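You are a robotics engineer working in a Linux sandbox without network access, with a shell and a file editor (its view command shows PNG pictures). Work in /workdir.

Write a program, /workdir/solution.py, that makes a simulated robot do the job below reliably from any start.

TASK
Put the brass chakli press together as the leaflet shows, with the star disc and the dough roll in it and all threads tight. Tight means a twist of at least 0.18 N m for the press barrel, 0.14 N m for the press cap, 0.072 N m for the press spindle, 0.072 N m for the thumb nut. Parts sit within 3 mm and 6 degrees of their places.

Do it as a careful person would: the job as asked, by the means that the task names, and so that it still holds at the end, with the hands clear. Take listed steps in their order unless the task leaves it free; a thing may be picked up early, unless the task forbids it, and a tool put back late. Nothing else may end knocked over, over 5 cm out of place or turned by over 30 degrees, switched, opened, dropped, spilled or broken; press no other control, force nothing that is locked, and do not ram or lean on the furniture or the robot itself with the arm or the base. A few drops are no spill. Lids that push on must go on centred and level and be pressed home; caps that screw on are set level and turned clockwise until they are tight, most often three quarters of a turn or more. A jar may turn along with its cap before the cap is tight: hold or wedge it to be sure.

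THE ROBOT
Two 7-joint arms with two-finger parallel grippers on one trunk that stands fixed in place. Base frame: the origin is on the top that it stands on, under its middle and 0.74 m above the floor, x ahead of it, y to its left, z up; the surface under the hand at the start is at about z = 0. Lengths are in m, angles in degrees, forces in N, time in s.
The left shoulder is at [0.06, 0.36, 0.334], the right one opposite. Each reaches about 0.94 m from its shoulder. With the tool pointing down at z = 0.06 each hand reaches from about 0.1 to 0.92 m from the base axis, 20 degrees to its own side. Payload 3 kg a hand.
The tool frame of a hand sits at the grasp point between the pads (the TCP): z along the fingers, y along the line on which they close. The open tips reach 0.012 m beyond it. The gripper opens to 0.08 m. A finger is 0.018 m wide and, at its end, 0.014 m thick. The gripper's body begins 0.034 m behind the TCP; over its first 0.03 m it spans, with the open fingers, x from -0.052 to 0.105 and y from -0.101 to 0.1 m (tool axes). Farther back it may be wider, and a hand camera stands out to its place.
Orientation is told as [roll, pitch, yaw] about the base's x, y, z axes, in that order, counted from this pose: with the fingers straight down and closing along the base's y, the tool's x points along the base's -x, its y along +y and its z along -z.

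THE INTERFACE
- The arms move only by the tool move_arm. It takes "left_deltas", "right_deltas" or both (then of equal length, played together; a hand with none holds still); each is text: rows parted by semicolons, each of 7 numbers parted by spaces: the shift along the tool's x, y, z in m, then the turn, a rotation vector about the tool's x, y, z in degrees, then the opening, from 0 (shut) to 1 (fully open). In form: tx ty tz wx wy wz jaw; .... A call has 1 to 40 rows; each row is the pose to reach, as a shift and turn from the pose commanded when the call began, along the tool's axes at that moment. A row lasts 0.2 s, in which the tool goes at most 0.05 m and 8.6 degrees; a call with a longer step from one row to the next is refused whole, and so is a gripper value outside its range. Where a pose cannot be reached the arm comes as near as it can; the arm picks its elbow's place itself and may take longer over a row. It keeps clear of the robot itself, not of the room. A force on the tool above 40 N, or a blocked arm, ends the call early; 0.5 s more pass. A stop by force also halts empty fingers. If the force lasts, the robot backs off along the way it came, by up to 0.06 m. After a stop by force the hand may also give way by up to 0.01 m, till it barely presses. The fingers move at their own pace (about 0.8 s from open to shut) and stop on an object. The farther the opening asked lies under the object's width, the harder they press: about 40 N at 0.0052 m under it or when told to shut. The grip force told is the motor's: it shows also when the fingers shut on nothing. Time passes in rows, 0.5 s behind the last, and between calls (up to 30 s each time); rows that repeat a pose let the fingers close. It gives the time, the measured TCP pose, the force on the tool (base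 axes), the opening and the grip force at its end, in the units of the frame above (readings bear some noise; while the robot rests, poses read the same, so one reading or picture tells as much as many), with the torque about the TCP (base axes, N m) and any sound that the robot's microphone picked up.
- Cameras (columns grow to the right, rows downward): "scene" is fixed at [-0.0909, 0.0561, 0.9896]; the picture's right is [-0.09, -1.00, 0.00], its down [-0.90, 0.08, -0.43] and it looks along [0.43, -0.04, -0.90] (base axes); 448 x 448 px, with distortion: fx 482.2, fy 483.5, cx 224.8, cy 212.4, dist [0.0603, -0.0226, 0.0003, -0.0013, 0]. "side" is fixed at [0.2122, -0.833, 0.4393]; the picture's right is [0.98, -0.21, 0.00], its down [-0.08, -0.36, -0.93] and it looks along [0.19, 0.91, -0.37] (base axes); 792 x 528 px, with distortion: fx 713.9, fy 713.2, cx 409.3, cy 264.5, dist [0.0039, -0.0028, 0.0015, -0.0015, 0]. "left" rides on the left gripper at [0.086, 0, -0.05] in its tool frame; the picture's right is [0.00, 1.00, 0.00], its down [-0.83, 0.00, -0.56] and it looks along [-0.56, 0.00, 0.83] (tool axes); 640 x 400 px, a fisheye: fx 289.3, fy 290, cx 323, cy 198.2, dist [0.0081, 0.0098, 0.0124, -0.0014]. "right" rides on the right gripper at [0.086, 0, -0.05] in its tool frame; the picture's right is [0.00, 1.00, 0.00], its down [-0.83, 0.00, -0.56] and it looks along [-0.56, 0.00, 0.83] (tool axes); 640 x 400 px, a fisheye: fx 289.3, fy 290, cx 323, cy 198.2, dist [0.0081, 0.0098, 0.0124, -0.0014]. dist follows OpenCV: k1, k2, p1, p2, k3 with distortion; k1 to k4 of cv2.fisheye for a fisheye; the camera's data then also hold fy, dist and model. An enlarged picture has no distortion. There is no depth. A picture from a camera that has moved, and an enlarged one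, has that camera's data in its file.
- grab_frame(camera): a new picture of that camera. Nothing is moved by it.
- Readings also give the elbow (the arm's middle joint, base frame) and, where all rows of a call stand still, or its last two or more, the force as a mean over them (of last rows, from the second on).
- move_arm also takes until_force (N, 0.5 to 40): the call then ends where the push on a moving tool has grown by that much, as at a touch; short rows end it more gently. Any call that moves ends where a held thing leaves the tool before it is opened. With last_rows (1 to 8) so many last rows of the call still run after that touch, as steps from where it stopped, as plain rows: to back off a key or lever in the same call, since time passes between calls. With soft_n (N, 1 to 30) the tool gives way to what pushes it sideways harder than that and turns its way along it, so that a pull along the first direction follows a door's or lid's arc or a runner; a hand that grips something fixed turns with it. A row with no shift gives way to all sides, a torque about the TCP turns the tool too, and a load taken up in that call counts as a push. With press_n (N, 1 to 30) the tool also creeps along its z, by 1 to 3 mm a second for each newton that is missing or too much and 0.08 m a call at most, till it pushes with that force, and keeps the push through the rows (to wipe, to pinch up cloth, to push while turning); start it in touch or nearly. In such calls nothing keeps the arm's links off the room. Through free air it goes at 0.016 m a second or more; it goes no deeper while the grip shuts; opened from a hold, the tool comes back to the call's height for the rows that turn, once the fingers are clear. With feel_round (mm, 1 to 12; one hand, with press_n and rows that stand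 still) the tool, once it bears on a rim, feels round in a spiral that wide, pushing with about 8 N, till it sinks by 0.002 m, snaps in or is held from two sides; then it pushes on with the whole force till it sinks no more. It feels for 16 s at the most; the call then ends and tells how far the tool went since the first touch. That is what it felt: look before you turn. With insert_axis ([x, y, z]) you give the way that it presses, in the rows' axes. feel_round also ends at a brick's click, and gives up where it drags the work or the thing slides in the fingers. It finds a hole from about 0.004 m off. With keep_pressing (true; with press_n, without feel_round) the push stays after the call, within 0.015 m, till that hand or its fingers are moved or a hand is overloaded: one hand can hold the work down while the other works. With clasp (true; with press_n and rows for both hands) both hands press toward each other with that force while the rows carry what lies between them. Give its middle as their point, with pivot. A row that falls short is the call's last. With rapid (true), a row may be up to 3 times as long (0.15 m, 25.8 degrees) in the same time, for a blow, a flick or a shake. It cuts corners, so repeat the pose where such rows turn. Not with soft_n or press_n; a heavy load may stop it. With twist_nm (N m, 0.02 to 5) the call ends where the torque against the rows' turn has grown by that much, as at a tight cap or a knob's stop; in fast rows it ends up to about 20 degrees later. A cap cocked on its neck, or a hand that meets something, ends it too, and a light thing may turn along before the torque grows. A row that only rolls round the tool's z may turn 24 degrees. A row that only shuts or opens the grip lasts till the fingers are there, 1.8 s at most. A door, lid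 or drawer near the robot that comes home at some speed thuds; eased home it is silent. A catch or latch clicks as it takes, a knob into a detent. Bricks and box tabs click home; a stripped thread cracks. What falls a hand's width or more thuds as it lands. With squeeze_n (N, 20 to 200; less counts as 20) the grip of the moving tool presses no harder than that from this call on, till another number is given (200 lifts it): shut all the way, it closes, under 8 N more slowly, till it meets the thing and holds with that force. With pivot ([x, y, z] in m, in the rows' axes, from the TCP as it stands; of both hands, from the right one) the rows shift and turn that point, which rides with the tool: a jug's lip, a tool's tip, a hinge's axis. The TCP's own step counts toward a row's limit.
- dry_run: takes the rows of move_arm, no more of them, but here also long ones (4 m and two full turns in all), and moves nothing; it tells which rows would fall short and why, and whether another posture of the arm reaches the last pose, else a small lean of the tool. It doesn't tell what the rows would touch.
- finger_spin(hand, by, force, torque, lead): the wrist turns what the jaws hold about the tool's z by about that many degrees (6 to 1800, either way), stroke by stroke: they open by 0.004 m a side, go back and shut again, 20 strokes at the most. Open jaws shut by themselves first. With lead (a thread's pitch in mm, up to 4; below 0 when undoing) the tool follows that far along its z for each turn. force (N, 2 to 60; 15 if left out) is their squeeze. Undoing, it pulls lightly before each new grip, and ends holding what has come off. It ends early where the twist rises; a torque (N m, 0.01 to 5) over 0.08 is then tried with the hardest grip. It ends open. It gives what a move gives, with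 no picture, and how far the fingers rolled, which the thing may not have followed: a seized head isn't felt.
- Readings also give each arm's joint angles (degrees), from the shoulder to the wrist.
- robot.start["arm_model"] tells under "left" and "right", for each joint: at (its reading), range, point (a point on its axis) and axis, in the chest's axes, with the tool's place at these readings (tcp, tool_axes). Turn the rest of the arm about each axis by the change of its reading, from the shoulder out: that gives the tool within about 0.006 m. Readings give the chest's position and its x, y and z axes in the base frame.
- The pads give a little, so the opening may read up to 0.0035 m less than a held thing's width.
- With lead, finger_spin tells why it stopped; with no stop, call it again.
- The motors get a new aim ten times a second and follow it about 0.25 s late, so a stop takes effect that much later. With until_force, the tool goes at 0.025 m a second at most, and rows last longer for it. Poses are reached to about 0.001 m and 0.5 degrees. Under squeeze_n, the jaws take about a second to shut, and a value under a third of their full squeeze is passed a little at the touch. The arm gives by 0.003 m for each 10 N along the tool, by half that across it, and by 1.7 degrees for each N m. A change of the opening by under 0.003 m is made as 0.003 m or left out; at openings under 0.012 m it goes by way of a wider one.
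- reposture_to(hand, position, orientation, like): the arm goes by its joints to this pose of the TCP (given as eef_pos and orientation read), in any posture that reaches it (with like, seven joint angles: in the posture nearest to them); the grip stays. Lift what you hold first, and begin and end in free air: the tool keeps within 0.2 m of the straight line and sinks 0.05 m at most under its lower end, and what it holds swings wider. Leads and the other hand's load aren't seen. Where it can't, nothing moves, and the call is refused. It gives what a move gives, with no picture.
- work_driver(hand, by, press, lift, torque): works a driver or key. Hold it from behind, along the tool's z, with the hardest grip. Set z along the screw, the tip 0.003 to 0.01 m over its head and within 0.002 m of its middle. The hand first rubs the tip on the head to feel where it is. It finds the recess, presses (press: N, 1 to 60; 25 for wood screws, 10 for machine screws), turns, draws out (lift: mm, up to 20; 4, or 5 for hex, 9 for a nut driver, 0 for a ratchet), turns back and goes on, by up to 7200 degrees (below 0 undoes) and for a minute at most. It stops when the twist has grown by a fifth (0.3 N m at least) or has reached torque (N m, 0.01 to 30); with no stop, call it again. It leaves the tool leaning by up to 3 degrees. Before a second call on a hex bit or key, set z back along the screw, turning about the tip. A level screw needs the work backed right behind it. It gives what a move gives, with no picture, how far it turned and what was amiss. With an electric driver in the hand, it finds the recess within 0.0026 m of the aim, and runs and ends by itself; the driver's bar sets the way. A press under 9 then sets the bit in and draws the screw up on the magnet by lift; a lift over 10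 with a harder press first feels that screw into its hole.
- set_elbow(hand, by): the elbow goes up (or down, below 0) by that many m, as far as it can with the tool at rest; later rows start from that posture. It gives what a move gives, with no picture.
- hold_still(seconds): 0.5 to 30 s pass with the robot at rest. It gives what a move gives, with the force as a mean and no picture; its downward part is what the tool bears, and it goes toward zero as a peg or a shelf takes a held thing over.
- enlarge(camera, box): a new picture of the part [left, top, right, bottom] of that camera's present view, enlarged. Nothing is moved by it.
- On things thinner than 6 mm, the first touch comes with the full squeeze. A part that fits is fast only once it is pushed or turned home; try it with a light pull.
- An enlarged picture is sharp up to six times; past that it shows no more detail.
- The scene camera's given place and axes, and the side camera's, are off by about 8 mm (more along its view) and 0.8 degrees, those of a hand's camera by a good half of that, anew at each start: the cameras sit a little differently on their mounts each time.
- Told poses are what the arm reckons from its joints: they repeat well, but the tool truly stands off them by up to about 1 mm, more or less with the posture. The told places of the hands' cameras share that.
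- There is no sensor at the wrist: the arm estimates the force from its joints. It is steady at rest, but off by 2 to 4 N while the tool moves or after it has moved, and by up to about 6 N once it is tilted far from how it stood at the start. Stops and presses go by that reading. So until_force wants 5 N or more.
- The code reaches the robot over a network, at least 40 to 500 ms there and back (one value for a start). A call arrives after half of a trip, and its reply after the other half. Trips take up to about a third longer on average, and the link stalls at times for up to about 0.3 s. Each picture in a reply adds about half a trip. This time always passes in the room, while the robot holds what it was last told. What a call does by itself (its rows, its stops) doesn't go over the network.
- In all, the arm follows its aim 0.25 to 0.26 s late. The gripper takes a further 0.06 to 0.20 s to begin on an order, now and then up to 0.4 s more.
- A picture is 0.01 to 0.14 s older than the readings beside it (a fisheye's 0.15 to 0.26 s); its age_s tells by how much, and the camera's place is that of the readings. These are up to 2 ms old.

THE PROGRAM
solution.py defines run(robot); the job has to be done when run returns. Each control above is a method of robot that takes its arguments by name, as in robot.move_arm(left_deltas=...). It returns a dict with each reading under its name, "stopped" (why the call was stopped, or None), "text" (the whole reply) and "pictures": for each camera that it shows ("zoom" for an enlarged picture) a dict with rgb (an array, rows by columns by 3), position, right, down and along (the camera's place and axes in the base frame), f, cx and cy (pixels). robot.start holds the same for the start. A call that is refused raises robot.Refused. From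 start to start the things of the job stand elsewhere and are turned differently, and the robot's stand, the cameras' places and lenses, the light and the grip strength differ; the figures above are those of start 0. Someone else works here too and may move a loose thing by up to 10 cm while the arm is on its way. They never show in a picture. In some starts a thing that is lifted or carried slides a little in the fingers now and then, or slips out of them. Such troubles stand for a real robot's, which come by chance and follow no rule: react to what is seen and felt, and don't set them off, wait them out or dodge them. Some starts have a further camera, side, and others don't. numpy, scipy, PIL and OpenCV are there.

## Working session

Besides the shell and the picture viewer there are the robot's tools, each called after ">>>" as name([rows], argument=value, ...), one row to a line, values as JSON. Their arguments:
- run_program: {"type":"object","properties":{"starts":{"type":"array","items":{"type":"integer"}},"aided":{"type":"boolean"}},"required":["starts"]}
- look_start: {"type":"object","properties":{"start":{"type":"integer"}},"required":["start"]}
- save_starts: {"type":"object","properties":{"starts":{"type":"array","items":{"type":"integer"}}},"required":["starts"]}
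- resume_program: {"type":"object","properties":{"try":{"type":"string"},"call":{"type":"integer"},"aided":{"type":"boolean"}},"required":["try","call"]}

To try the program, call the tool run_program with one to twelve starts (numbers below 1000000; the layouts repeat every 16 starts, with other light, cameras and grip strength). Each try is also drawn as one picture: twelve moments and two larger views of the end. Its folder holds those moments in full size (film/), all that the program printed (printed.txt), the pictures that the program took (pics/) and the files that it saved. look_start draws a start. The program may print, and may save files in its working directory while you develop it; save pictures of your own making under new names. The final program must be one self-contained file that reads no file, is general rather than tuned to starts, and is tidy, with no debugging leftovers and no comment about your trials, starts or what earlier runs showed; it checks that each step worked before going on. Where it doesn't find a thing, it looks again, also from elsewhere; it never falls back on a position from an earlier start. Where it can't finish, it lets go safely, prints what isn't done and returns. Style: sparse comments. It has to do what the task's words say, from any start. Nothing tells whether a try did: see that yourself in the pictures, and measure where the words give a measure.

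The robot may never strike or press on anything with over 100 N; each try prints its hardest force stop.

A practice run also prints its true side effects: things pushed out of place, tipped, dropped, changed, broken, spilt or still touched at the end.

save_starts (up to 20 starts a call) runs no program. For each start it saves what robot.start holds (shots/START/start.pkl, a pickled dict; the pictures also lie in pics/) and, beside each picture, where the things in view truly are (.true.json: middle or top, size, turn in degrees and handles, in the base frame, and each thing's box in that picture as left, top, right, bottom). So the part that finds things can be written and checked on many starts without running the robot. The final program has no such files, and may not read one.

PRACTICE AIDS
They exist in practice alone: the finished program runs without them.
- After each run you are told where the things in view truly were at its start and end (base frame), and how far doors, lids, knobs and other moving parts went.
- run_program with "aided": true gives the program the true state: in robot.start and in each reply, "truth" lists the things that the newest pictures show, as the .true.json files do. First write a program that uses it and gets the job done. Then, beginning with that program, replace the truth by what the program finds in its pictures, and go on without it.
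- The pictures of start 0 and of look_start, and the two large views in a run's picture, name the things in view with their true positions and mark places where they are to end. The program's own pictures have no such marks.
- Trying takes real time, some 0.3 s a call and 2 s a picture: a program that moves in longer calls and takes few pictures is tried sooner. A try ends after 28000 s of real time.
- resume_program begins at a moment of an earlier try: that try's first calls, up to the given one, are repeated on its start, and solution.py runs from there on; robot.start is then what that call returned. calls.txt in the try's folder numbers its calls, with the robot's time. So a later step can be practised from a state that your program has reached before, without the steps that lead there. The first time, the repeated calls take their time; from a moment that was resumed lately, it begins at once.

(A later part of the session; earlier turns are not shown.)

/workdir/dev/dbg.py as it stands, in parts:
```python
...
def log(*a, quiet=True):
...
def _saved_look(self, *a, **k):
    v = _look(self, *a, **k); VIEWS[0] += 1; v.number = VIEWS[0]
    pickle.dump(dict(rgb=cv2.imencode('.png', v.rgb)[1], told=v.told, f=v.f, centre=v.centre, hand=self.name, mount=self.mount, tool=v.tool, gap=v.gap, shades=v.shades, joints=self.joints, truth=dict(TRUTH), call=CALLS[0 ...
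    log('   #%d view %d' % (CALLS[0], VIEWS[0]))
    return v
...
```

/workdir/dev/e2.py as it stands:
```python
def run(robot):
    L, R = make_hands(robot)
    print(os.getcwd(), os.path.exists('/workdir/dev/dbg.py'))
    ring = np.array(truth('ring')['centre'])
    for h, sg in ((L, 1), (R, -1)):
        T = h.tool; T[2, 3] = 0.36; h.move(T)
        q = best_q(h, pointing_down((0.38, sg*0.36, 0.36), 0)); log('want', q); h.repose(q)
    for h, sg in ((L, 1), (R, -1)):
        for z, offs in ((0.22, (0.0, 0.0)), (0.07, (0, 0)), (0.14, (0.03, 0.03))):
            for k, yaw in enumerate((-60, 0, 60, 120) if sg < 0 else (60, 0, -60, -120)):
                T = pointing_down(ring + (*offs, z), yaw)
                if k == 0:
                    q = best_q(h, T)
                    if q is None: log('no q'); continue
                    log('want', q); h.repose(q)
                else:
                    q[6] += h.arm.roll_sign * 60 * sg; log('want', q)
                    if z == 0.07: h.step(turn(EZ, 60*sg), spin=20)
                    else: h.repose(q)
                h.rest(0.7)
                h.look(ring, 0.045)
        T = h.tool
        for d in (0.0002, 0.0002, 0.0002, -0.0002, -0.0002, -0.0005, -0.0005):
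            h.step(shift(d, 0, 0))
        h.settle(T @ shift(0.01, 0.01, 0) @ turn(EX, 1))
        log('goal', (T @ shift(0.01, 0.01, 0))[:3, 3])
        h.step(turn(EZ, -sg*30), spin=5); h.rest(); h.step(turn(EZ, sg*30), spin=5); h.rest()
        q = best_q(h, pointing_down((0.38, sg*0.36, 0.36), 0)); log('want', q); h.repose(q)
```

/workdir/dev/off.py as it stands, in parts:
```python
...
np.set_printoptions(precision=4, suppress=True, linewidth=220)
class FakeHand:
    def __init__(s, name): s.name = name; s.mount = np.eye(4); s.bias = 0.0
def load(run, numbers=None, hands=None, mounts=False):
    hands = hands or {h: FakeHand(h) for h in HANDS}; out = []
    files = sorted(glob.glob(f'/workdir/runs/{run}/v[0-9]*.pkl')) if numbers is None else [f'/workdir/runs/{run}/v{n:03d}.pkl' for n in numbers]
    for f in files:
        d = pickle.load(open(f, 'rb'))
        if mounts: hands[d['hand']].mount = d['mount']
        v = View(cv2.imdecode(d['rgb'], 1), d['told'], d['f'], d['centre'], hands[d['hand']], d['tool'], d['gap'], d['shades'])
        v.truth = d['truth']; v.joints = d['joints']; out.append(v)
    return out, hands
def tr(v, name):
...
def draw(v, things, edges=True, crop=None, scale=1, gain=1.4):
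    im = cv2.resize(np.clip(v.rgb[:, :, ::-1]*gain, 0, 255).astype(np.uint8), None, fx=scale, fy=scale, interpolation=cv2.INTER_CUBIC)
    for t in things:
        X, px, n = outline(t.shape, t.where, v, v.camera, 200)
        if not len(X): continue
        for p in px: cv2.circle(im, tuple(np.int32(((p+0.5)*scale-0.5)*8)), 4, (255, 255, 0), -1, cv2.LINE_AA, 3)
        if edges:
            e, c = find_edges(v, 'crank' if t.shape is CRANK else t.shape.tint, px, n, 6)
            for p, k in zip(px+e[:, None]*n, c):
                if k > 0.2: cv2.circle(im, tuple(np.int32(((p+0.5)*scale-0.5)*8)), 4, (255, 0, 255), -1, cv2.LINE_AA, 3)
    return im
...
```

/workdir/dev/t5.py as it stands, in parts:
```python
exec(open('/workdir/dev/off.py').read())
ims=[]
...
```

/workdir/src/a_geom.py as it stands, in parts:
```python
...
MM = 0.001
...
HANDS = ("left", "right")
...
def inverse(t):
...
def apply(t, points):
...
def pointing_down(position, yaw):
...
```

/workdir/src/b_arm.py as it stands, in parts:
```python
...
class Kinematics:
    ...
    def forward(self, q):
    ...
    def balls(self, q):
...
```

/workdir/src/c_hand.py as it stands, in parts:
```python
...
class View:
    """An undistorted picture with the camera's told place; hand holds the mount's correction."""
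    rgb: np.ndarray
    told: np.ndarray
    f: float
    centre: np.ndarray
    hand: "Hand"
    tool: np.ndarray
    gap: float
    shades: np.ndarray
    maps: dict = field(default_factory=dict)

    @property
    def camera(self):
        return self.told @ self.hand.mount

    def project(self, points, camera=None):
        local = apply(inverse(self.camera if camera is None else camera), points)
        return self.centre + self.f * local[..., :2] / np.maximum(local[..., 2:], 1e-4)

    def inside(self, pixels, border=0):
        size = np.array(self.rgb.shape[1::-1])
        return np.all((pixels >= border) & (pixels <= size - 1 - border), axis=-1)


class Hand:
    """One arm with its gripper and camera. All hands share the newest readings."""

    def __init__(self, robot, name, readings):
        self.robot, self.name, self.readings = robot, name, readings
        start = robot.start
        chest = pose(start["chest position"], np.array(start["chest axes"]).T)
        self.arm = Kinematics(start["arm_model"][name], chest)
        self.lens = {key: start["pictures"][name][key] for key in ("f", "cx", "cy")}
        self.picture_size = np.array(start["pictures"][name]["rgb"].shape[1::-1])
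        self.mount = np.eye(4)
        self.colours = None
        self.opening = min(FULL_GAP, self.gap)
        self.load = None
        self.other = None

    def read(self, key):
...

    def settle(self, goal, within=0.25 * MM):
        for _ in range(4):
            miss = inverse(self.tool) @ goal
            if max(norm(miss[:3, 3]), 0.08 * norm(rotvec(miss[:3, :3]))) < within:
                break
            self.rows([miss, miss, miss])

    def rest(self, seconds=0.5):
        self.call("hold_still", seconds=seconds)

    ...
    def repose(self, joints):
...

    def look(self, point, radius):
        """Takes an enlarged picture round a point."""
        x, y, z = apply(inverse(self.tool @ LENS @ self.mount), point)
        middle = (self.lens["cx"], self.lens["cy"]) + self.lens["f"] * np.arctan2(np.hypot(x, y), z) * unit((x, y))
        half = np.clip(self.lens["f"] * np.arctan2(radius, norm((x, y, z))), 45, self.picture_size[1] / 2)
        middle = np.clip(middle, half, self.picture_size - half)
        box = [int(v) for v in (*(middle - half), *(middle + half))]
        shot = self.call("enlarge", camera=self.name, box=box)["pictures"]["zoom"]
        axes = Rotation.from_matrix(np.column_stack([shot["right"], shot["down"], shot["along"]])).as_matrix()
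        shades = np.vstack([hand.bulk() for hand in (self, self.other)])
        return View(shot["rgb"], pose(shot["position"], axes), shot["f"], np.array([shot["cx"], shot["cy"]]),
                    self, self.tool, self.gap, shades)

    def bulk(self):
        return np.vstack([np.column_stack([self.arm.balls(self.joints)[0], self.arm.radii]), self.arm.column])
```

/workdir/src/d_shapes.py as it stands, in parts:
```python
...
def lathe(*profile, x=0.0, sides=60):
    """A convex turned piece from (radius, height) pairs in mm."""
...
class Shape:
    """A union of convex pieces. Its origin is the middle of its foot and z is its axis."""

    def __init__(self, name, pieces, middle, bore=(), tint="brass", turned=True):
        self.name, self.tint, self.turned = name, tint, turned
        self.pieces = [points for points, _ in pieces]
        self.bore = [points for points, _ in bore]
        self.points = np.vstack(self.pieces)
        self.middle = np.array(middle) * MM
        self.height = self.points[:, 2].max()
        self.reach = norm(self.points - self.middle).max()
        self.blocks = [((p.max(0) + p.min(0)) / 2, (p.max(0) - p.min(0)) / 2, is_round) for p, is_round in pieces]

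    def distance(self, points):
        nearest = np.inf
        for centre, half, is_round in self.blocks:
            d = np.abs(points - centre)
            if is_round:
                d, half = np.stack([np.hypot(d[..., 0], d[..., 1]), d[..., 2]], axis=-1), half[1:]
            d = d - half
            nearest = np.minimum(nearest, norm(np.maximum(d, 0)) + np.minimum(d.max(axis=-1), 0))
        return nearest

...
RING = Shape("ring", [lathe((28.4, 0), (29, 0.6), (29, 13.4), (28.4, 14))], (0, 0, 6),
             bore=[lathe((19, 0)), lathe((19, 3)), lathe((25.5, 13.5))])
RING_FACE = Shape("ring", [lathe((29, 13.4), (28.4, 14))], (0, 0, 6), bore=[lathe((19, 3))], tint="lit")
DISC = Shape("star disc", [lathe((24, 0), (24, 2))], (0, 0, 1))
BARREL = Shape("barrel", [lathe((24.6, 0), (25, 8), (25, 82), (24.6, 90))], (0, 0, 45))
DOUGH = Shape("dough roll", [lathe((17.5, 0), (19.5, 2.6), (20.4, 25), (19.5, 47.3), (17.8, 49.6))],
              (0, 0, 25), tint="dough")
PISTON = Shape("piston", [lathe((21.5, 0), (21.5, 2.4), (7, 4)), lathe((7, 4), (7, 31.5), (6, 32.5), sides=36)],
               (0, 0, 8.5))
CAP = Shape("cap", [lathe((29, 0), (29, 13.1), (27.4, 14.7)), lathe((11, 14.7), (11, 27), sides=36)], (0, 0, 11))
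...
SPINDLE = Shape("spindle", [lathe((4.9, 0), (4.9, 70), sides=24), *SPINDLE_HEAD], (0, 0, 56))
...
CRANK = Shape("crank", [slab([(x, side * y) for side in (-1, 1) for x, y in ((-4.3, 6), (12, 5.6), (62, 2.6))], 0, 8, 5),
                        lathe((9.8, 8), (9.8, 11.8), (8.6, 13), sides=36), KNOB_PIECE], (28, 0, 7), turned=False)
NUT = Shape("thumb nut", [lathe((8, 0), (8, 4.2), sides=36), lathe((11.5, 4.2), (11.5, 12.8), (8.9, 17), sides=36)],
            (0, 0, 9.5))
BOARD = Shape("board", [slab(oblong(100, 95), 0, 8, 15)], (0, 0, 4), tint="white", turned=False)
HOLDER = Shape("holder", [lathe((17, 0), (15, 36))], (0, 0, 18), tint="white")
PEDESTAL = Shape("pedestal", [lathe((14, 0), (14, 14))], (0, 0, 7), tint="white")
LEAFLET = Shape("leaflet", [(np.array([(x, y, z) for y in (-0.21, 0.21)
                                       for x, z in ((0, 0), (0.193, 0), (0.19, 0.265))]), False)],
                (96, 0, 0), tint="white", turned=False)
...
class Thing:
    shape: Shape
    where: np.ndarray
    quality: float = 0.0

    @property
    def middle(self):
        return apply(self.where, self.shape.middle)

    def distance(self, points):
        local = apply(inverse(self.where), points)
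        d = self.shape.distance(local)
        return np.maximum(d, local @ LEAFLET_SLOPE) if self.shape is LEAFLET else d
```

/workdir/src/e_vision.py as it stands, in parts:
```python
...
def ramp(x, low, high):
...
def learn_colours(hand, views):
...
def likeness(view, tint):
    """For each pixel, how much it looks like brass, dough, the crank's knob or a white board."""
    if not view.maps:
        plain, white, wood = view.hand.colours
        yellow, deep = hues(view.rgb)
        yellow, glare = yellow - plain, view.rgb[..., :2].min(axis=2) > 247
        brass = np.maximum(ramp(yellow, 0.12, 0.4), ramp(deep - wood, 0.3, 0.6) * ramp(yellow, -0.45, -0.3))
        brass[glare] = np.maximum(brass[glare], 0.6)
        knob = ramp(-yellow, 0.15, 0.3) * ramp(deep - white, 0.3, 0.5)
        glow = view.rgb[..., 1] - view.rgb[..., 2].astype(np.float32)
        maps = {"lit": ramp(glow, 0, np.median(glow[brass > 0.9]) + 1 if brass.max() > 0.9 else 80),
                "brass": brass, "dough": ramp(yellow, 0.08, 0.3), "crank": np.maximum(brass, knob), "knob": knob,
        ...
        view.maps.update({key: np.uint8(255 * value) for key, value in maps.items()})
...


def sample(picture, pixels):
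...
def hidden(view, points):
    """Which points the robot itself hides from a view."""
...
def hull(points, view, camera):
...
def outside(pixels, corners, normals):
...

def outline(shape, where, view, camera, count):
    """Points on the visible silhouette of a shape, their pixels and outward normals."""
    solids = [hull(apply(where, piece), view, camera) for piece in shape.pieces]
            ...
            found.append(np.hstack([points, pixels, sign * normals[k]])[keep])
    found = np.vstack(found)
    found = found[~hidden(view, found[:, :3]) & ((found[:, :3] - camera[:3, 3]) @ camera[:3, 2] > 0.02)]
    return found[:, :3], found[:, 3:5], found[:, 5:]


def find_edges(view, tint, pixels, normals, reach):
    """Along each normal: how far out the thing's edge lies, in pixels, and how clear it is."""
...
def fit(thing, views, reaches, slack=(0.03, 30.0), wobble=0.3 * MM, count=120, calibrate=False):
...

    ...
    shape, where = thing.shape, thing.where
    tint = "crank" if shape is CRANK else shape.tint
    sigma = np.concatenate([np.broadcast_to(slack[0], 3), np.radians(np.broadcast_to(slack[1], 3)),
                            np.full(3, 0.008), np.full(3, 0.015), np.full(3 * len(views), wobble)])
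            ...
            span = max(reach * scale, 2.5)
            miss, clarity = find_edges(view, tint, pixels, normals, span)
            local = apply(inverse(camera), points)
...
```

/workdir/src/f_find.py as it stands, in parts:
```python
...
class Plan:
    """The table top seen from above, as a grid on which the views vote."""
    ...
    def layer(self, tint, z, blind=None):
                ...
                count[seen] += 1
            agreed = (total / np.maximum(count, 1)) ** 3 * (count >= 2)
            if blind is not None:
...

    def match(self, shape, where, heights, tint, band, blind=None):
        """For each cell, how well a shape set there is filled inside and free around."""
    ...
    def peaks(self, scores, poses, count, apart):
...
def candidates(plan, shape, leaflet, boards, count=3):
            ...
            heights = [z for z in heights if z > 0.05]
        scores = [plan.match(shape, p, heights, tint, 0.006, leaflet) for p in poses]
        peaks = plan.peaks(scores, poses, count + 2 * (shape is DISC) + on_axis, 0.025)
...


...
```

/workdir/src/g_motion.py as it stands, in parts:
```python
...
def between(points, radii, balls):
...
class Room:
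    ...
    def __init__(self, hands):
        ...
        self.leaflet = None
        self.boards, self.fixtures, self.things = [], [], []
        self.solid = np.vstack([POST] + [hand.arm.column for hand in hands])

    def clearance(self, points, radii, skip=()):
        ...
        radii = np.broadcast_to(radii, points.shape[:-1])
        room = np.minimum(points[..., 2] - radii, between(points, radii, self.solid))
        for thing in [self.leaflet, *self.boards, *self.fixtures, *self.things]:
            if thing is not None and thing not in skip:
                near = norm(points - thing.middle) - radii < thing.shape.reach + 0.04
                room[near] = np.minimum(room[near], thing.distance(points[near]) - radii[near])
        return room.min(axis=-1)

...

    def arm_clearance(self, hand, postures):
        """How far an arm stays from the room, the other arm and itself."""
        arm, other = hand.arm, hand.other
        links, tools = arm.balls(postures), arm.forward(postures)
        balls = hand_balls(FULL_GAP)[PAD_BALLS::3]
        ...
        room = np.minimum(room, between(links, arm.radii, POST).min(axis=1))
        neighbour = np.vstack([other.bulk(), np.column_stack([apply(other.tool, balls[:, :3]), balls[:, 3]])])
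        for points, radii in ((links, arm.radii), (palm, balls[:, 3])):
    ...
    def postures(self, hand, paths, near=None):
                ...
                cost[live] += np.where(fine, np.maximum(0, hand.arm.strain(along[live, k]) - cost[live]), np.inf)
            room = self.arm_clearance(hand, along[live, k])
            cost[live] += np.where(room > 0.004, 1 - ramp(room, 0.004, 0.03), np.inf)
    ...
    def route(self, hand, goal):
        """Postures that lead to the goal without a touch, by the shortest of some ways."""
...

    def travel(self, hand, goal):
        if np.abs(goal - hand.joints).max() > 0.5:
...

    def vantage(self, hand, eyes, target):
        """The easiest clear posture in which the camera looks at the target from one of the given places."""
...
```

View /workdir/dev/v.png

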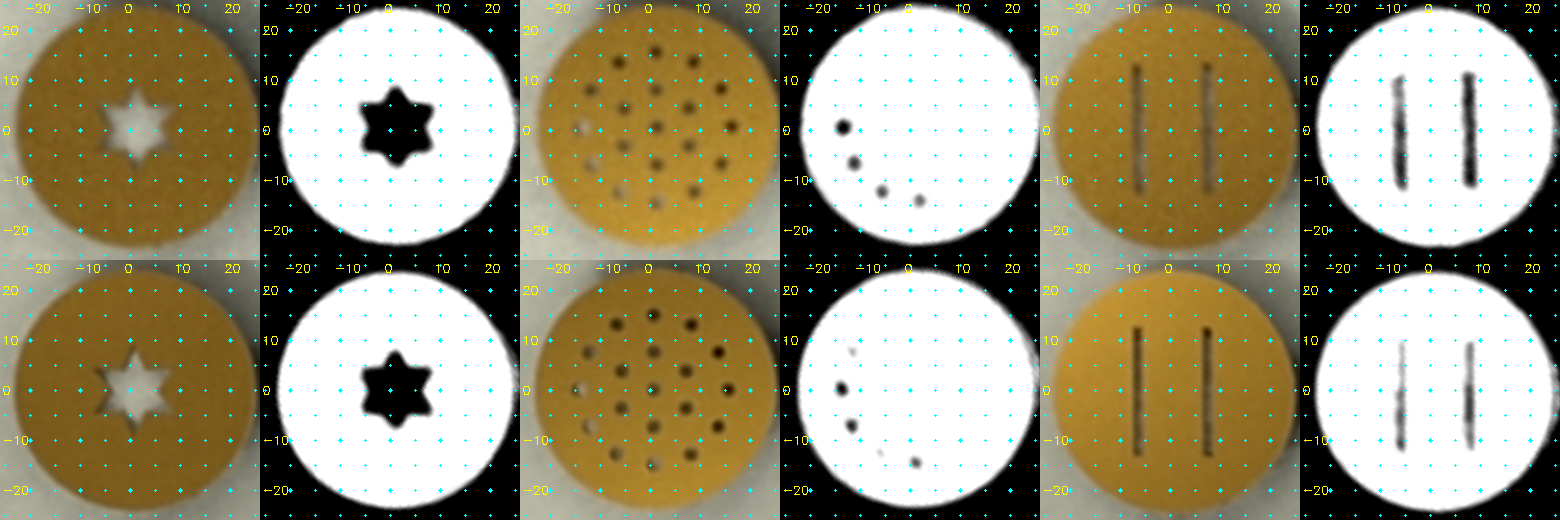

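```bash
cd /workdir && python3 - <<'EOF'
import re
def sub(f, a, b, n=1):
    s=open(f).read(); assert a in s, (f,a); open(f,'w').write(s.replace(a,b,n))
# shapes
sub('src/d_shapes.py','''    def __init__(self, name, pieces, middle, bore=(), tint="brass", turned=True):
        self.name, self.tint, self.turned = name, tint, turned
''','''    def __init__(self, name, pieces, middle, bore=(), tint="brass", turned=True, members=()):
        self.name, self.tint, self.turned, self.solids = name, tint, turned, pieces
        self.members = (self, *members)
''')
sub('src/d_shapes.py','''bore=[lathe((19, 3))], tint="lit")
DISC = Shape("star disc", [lathe((24, 0), (24, 2))], (0, 0, 1))
''','''bore=[lathe((19, 3))], tint="lit",
                  members=[RING])
DISC = Shape("star disc", [lathe((24, 0), (24, 2))], (0, 0, 1))
SPARE = Shape("spare disc", DISC.solids, (0, 0, 1))
''')
sub('src/d_shapes.py','''(28, 0, 7), turned=False)''','''(28, 0, 7),
              tint="crank", turned=False)''')
sub('src/d_shapes.py','''    def distance(self, points):
        local = apply(inverse(self.where), points)''','''    @property
    def top(self):
        return apply(self.where, self.shape.points)[:, 2].max()

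    def moved(self, change):
        return replace(self, where=change @ self.where)

    def distance(self, points):
        local = apply(inverse(self.where), points)''')
# vision
sub('src/e_vision.py','''def outline(shape, where, view, camera, count):
''','''def masks(view, shape):
    """The silhouettes of the other known things, against which no edge can be told."""
    pieces = [apply(t.where, piece) for t in view.others if t.shape not in shape.members for piece in t.shape.pieces]
    return [hull(piece, view, view.camera)[1:3] for piece in pieces
            if np.all((piece - view.camera[:3, 3]) @ view.camera[:3, 2] > 0.01)
            and view.inside(view.project(piece), -len(view.rgb) // 4).any()]


def outline(shape, where, view, camera, count, covers=()):
''')
sub('src/e_vision.py','''    found = np.vstack(found)
    found = found[~hidden''','''    found = np.vstack(found)
    for cover in covers:
        found = found[outside(found[:, 3:5], *cover) > 2]
    found = found[~hidden''')
sub('src/e_vision.py','''    tint = "crank" if shape is CRANK else shape.tint
    sigma''','''    covers = [masks(view, shape) for view in views]
    sigma''')
sub('src/e_vision.py','outline(shape, where, view, camera, count)\n            if','outline(shape, where, view, camera, count, covers[k])\n            if')
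sub('src/e_vision.py','find_edges(view, tint, pixels, normals, span)','find_edges(view, shape.tint, pixels, normals, span)')
sub('src/e_vision.py','''        knob = ramp(-yellow, 0.15, 0.3) * ramp(deep - white, 0.3, 0.5)''','''        knob = ramp(-cv2.GaussianBlur(yellow, (0, 0), 1.2), 0.1, 0.22) * ramp(deep - white, 0.25, 0.45)''')
s=open('src/e_vision.py').read()
s+='''

def open_centre(disc, views):
    """How much of a disc's middle is cut out."""
    a = np.linspace(0, 2 * np.pi, 16, endpoint=False)
    spots = apply(disc.where, [(r * np.cos(b), r * np.sin(b), DISC.height / 2) for r in (2 * MM, 4 * MM) for b in a])
    values = [sample(likeness(v, "brass"), v.project(spots)).mean() for v in views
              if v.inside(v.project(spots)).all() and not hidden(v, spots).any()]
    return 1 - np.median(values) if values else 0.0


def bead_lead(barrel, views):
    """By how many times the shading is rougher at the barrel's upper end, where the bead belongs."""
    roughness = np.full(2, 0.003)
    for view in views:
        eye = apply(inverse(barrel.where), view.camera[:3, 3])
        around = np.arctan2(eye[1], eye[0]) + np.radians(np.arange(-50, 51, 4))[:, None]
        band = np.arange(10.5, 21, 0.5)
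        for end, heights in enumerate((band, 90 - band)):
            spots = np.stack(np.broadcast_arrays(25 * np.cos(around), 25 * np.sin(around), heights), axis=-1) * MM
            shade = sample(cv2.GaussianBlur(view.rgb, (0, 0), 1), view.project(apply(barrel.where, spots)))
            shade = cv2.blur(np.log(shade.sum(axis=-1) + 0.05), (1, 5))
            roughness[end] += np.median(np.abs(shade[:, 4:] - 2 * shade[:, 2:-2] + shade[:, :-4]).mean(axis=1))
    return roughness[1] / roughness[0]
'''
open('src/e_vision.py','w').write(s)
sub('src/f_find.py','(count >= 2)','(count >= min(2, len(self.views)))')
sub('src/f_find.py','''    tint = "crank" if shape is CRANK else shape.tint
    rests''','''    rests''')
sub('src/f_find.py','plan.match(shape, p, heights, tint, 0.006, leaflet)','plan.match(shape, p, heights, shape.tint, 0.006, leaflet)')
# hand
sub('src/c_hand.py','''    shades: np.ndarray
    maps''','''    shades: np.ndarray
    others: list = field(default_factory=list)
    maps''')
sub('src/c_hand.py','''        return np.all((pixels >= border) & (pixels <= size - 1 - border), axis=-1)
''','''        return np.all((pixels >= border) & (pixels <= size - 1 - border), axis=-1)

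    def from_tool(self):
        back = inverse(self.tool)
        return replace(self, told=back @ self.told, tool=np.eye(4), shades=self.shades[:0],
                       others=[t.moved(back) for t in self.others])
''')
s=open('src/c_hand.py').read()
a=s.index('    def settle('); b=s.index('    def rest(')
s=s[:a]+s[b:]
s=s.replace('''    def look(self, point, radius):''','''    def look(self, point, radius, others=()):''')
s=s.replace('''        shades = np.vstack([hand.bulk() for hand in (self, self.other)])
''','''        shades = np.vstack([hand.bulk(hand.joints) for hand in (self, self.other)])
        others = [*others, self.load.moved(self.tool)] if self.load else list(others)
''').replace("self, self.tool, self.gap, shades)","self, self.tool, self.gap, shades, others)")
s=s.replace('''    def bulk(self):
        return np.vstack([np.column_stack([self.arm.balls(self.joints)[0], self.arm.radii]), self.arm.column])''','''    def bulk(self, joints):
        return np.vstack([np.column_stack([self.arm.balls(joints)[0], self.arm.radii]), self.arm.column])''')
s=s.replace('''        self.mount = np.eye(4)
''','''        self.side = np.sign(self.arm.shoulder[1])
        postures, strain = self.arm.postures([pointing_down((0.25, self.side * 0.56, 0.5), -self.side * 20)])
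        self.parked = postures[0, strain.argmin()]
        self.mount = np.eye(4)
''')
open('src/c_hand.py','w').write(s)
# motion
sub('src/g_motion.py','''        self.boards, self.fixtures, self.things = [], [], []
''','''        self.boards, self.stands, self.things, self.press = [], [], [], []
''')
sub('src/g_motion.py','''        room = np.minimum(points[..., 2] - radii, between(points, radii, self.solid))
        for thing in [self.leaflet, *self.boards, *self.fixtures, *self.things]:''','''        room = np.minimum(points[..., 2] - radii, between(points, radii, self.solid))
        if self.leaflet is not None:
            unseen_corner = np.maximum(0.38 - points[..., 0], 0.55 - np.abs(points[..., 1]))
            behind_leaflet = self.leaflet.middle[0] + 0.09 - points[..., 0]
            room = np.minimum(room, np.minimum(unseen_corner, behind_leaflet) - radii)
        for thing in [self.leaflet, *self.boards, *self.stands, *self.things, *self.press]:''')
sub('src/g_motion.py','''    def arm_clearance(self, hand, postures):
        """How far an arm stays from the room, the other arm and itself."""
        arm, other = hand.arm, hand.other
''','''    def arm_clearance(self, hand, postures, planning=False):
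        """How far an arm stays from the room, itself and the other arm, which plans take as parked."""
        arm, other = hand.arm, hand.other
        idle = other.parked if planning else other.joints
''')
sub('src/g_motion.py','''np.vstack([other.bulk(), np.column_stack([apply(other.tool, balls[:, :3]), balls[:, 3]])])''','''np.vstack([other.bulk(idle), np.c_[apply(other.arm.forward(idle)[0], balls[:, :3]), balls[:, 3]]])''')
sub('src/g_motion.py','room = self.arm_clearance(hand, along[live, k])','room = self.arm_clearance(hand, along[live, k], planning=True)')
s=open('src/g_motion.py').read()
a=s.index('    def travel('); b=s.index('    def vantage(')
s=s[:a]+'''    def drive(self, hand, goal):
        if np.abs(goal - hand.joints).max() > 0.5:
            for posture in self.route(hand, goal):
                hand.repose(posture)

    def travel(self, hand, goal):
        self.drive(hand.other, hand.other.parked)
        self.drive(hand, goal)

    def look(self, hand, point, radius):
        holders = [t for t in self.stands if t.shape is HOLDER]
        return hand.look(point, radius, [*self.things, *self.press, *holders])

'''+s[b:]
open('src/g_motion.py','w').write(s)
sub('dev/off.py',"d['gap'], d['shades'])","d['gap'], d['shades'], [Thing(SHAPES[n], w) for n, w in d.get('others', [])])")
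sub('dev/off.py',"class FakeHand","SHAPES = {s.name: s for s in (RING, DISC, SPARE, BARREL, DOUGH, PISTON, CAP, SPINDLE, CRANK, NUT, BOARD, HOLDER, PEDESTAL, LEAFLET)}\nclass FakeHand")
sub('dev/off.py',"        if mounts: hands[d['hand']].mount = d['mount']","        if mounts: hands[d['hand']].mount = d['mount']; hands[d['hand']].colours = d.get('colours')")
sub('dev/off.py',"outline(t.shape, t.where, v, v.camera, 200)","outline(t.shape, t.where, v, v.camera, 200, masks(v, t.shape))")
sub('dev/dbg.py',"shades=v.shades,","shades=v.shades, others=[(t.shape.name, t.where) for t in v.others], colours=self.colours,")
EOF
cat > dev/t8.py <<'EOF'
exec(open('/workdir/dev/off.py').read())
for r in sys.argv[1:]:
    V,H=load(r,range(1,19))
    for k,h in enumerate(HANDS): learn_colours(H[h],V[9*k:9*k+3])
    c=np.array(tr(V[-1],'ring')['centre']); t0=time.time()
    for v in V:
        p=Plan([v],(0.1,-0.3),(0.46,0.36),3*MM)
        pk=p.peaks([p.match(RING,np.eye(4),[0.007],'brass',0.006)],[np.eye(4)],2,0.03)
        print([(round(float(s),2),np.round((w[:2,3]-c[:2])*1000).astype(int).tolist()) for s,w in pk],end=' ')
    print(time.time()-t0)
EOF
python3 dev/t8.py 006_start12 006_start5 006_start0
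```

```text
[(0.68, [-2, 0]), (0.6, [-44, -177])] [(0.88, [1, 0]), (0.67, [-44, -168])] [(0.94, [-2, 3]), (0.29, [1, 225])] [(0.95, [1, 3]), (0.15, [-44, 3])] [(0.95, [-2, 3]), (0.14, [-26, -36])] [(0.93, [1, 3]), (0.15, [40, 24])] [(0.89, [1, 0]), (0.16, [43, 0])] [(0.86, [-2, 3]), (0.15, [-32, -30])] [(0.9, [1, 3]), (0.15, [-41, -15])] [(0.78, [7, -12]), (0.67, [-35, -159])] [(0.9, [7, 0]), (0.67, [-38, -153])] [(0.54, [-2, 3]), (0.47, [88, -168])] [(0.89, [-2, 6]), (0.14, [-41, 27])] [(0.89, [4, 3]), (0.15, [25, 42])] [(0.89, [1, -3]), (0.15, [43, 3])] [(0.85, [-2, -3]), (0.15, [40, -3])] [(0.86, [4, 3]), (0.15, [4, 42])] [(0.87, [-2, 6]), (0.15, [-44, 6])] 0.5644774436950684
[(0.76, [7, 3]), (0.6, [-56, -165])] [(0.88, [4, -3]), (0.5, [-59, -162])] [(0.95, [-2, 0]), (0.27, [34, -96])] [(0.93, [1, -3]), (0.15, [-44, 3])] [(0.93, [4, -3]), (0.15, [-17, -42])] [(0.96, [4, 3]), (0.14, [49, -3])] [(0.91, [4, 3]), (0.15, [46, 3])] [(0.87, [4, -3]), (0.15, [40, -30])] [(0.91, [1, -3]), (0.15, [-38, 21])] [(0.75, [10, 6]), (0.73, [-53, -144])] [(0.84, [-5, 15]), (0.7, [-71, -144])] [(0.54, [-74, -156]), (0.5, [-8, 3])] [(0.95, [-5, 6]), (0.15, [-47, 24])] [(0.93, [7, 9]), (0.15, [-29, 36])] [(0.94, [7, -6]), (0.15, [52, -6])] [(0.87, [7, -3]), (0.15, [52, -3])] [(0.85, [7, 9]), (0.16, [7, 51])] [(0.87, [-5, 6]), (0.16, [-50, 6])] 0.55230712890625
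[(0.82, [6, 3]), (0.43, [117, -141])] [(0.88, [3, 0]), (0.33, [-9, 273])] [(0.91, [0, 3]), (0.31, [-3, 297])] [(0.93, [-3, 0]), (0.14, [-39, 27])] [(0.95, [3, -3]), (0.14, [-3, -48])] [(0.93, [6, 0]), (0.14, [42, -27])] [(0.91, [6, 0]), (0.15, [48, 3])] [(0.89, [3, -3]), (0.15, [3, -45])] [(0.9, [-3, 0]), (0.15, [-45, 0])] [(0.79, [0, 3]), (0.51, [78, -123])] [(0.85, [0, -3]), (0.51, [96, -105])] [(0.44, [114, -120]), (0.44, [87, -153])] [(0.95, [0, 0]), (0.15, [-39, -24])] [(0.93, [-3, 3]), (0.15, [-30, 39])] [(0.93, [0, 3]), (0.14, [45, -3])] [(0.92, [0, 3]), (0.15, [42, 3])] [(0.9, [0, 0]), (0.15, [-36, 27])] [(0.91, [0, 0]), (0.15, [-42, 0])] 0.5580251216888428
```

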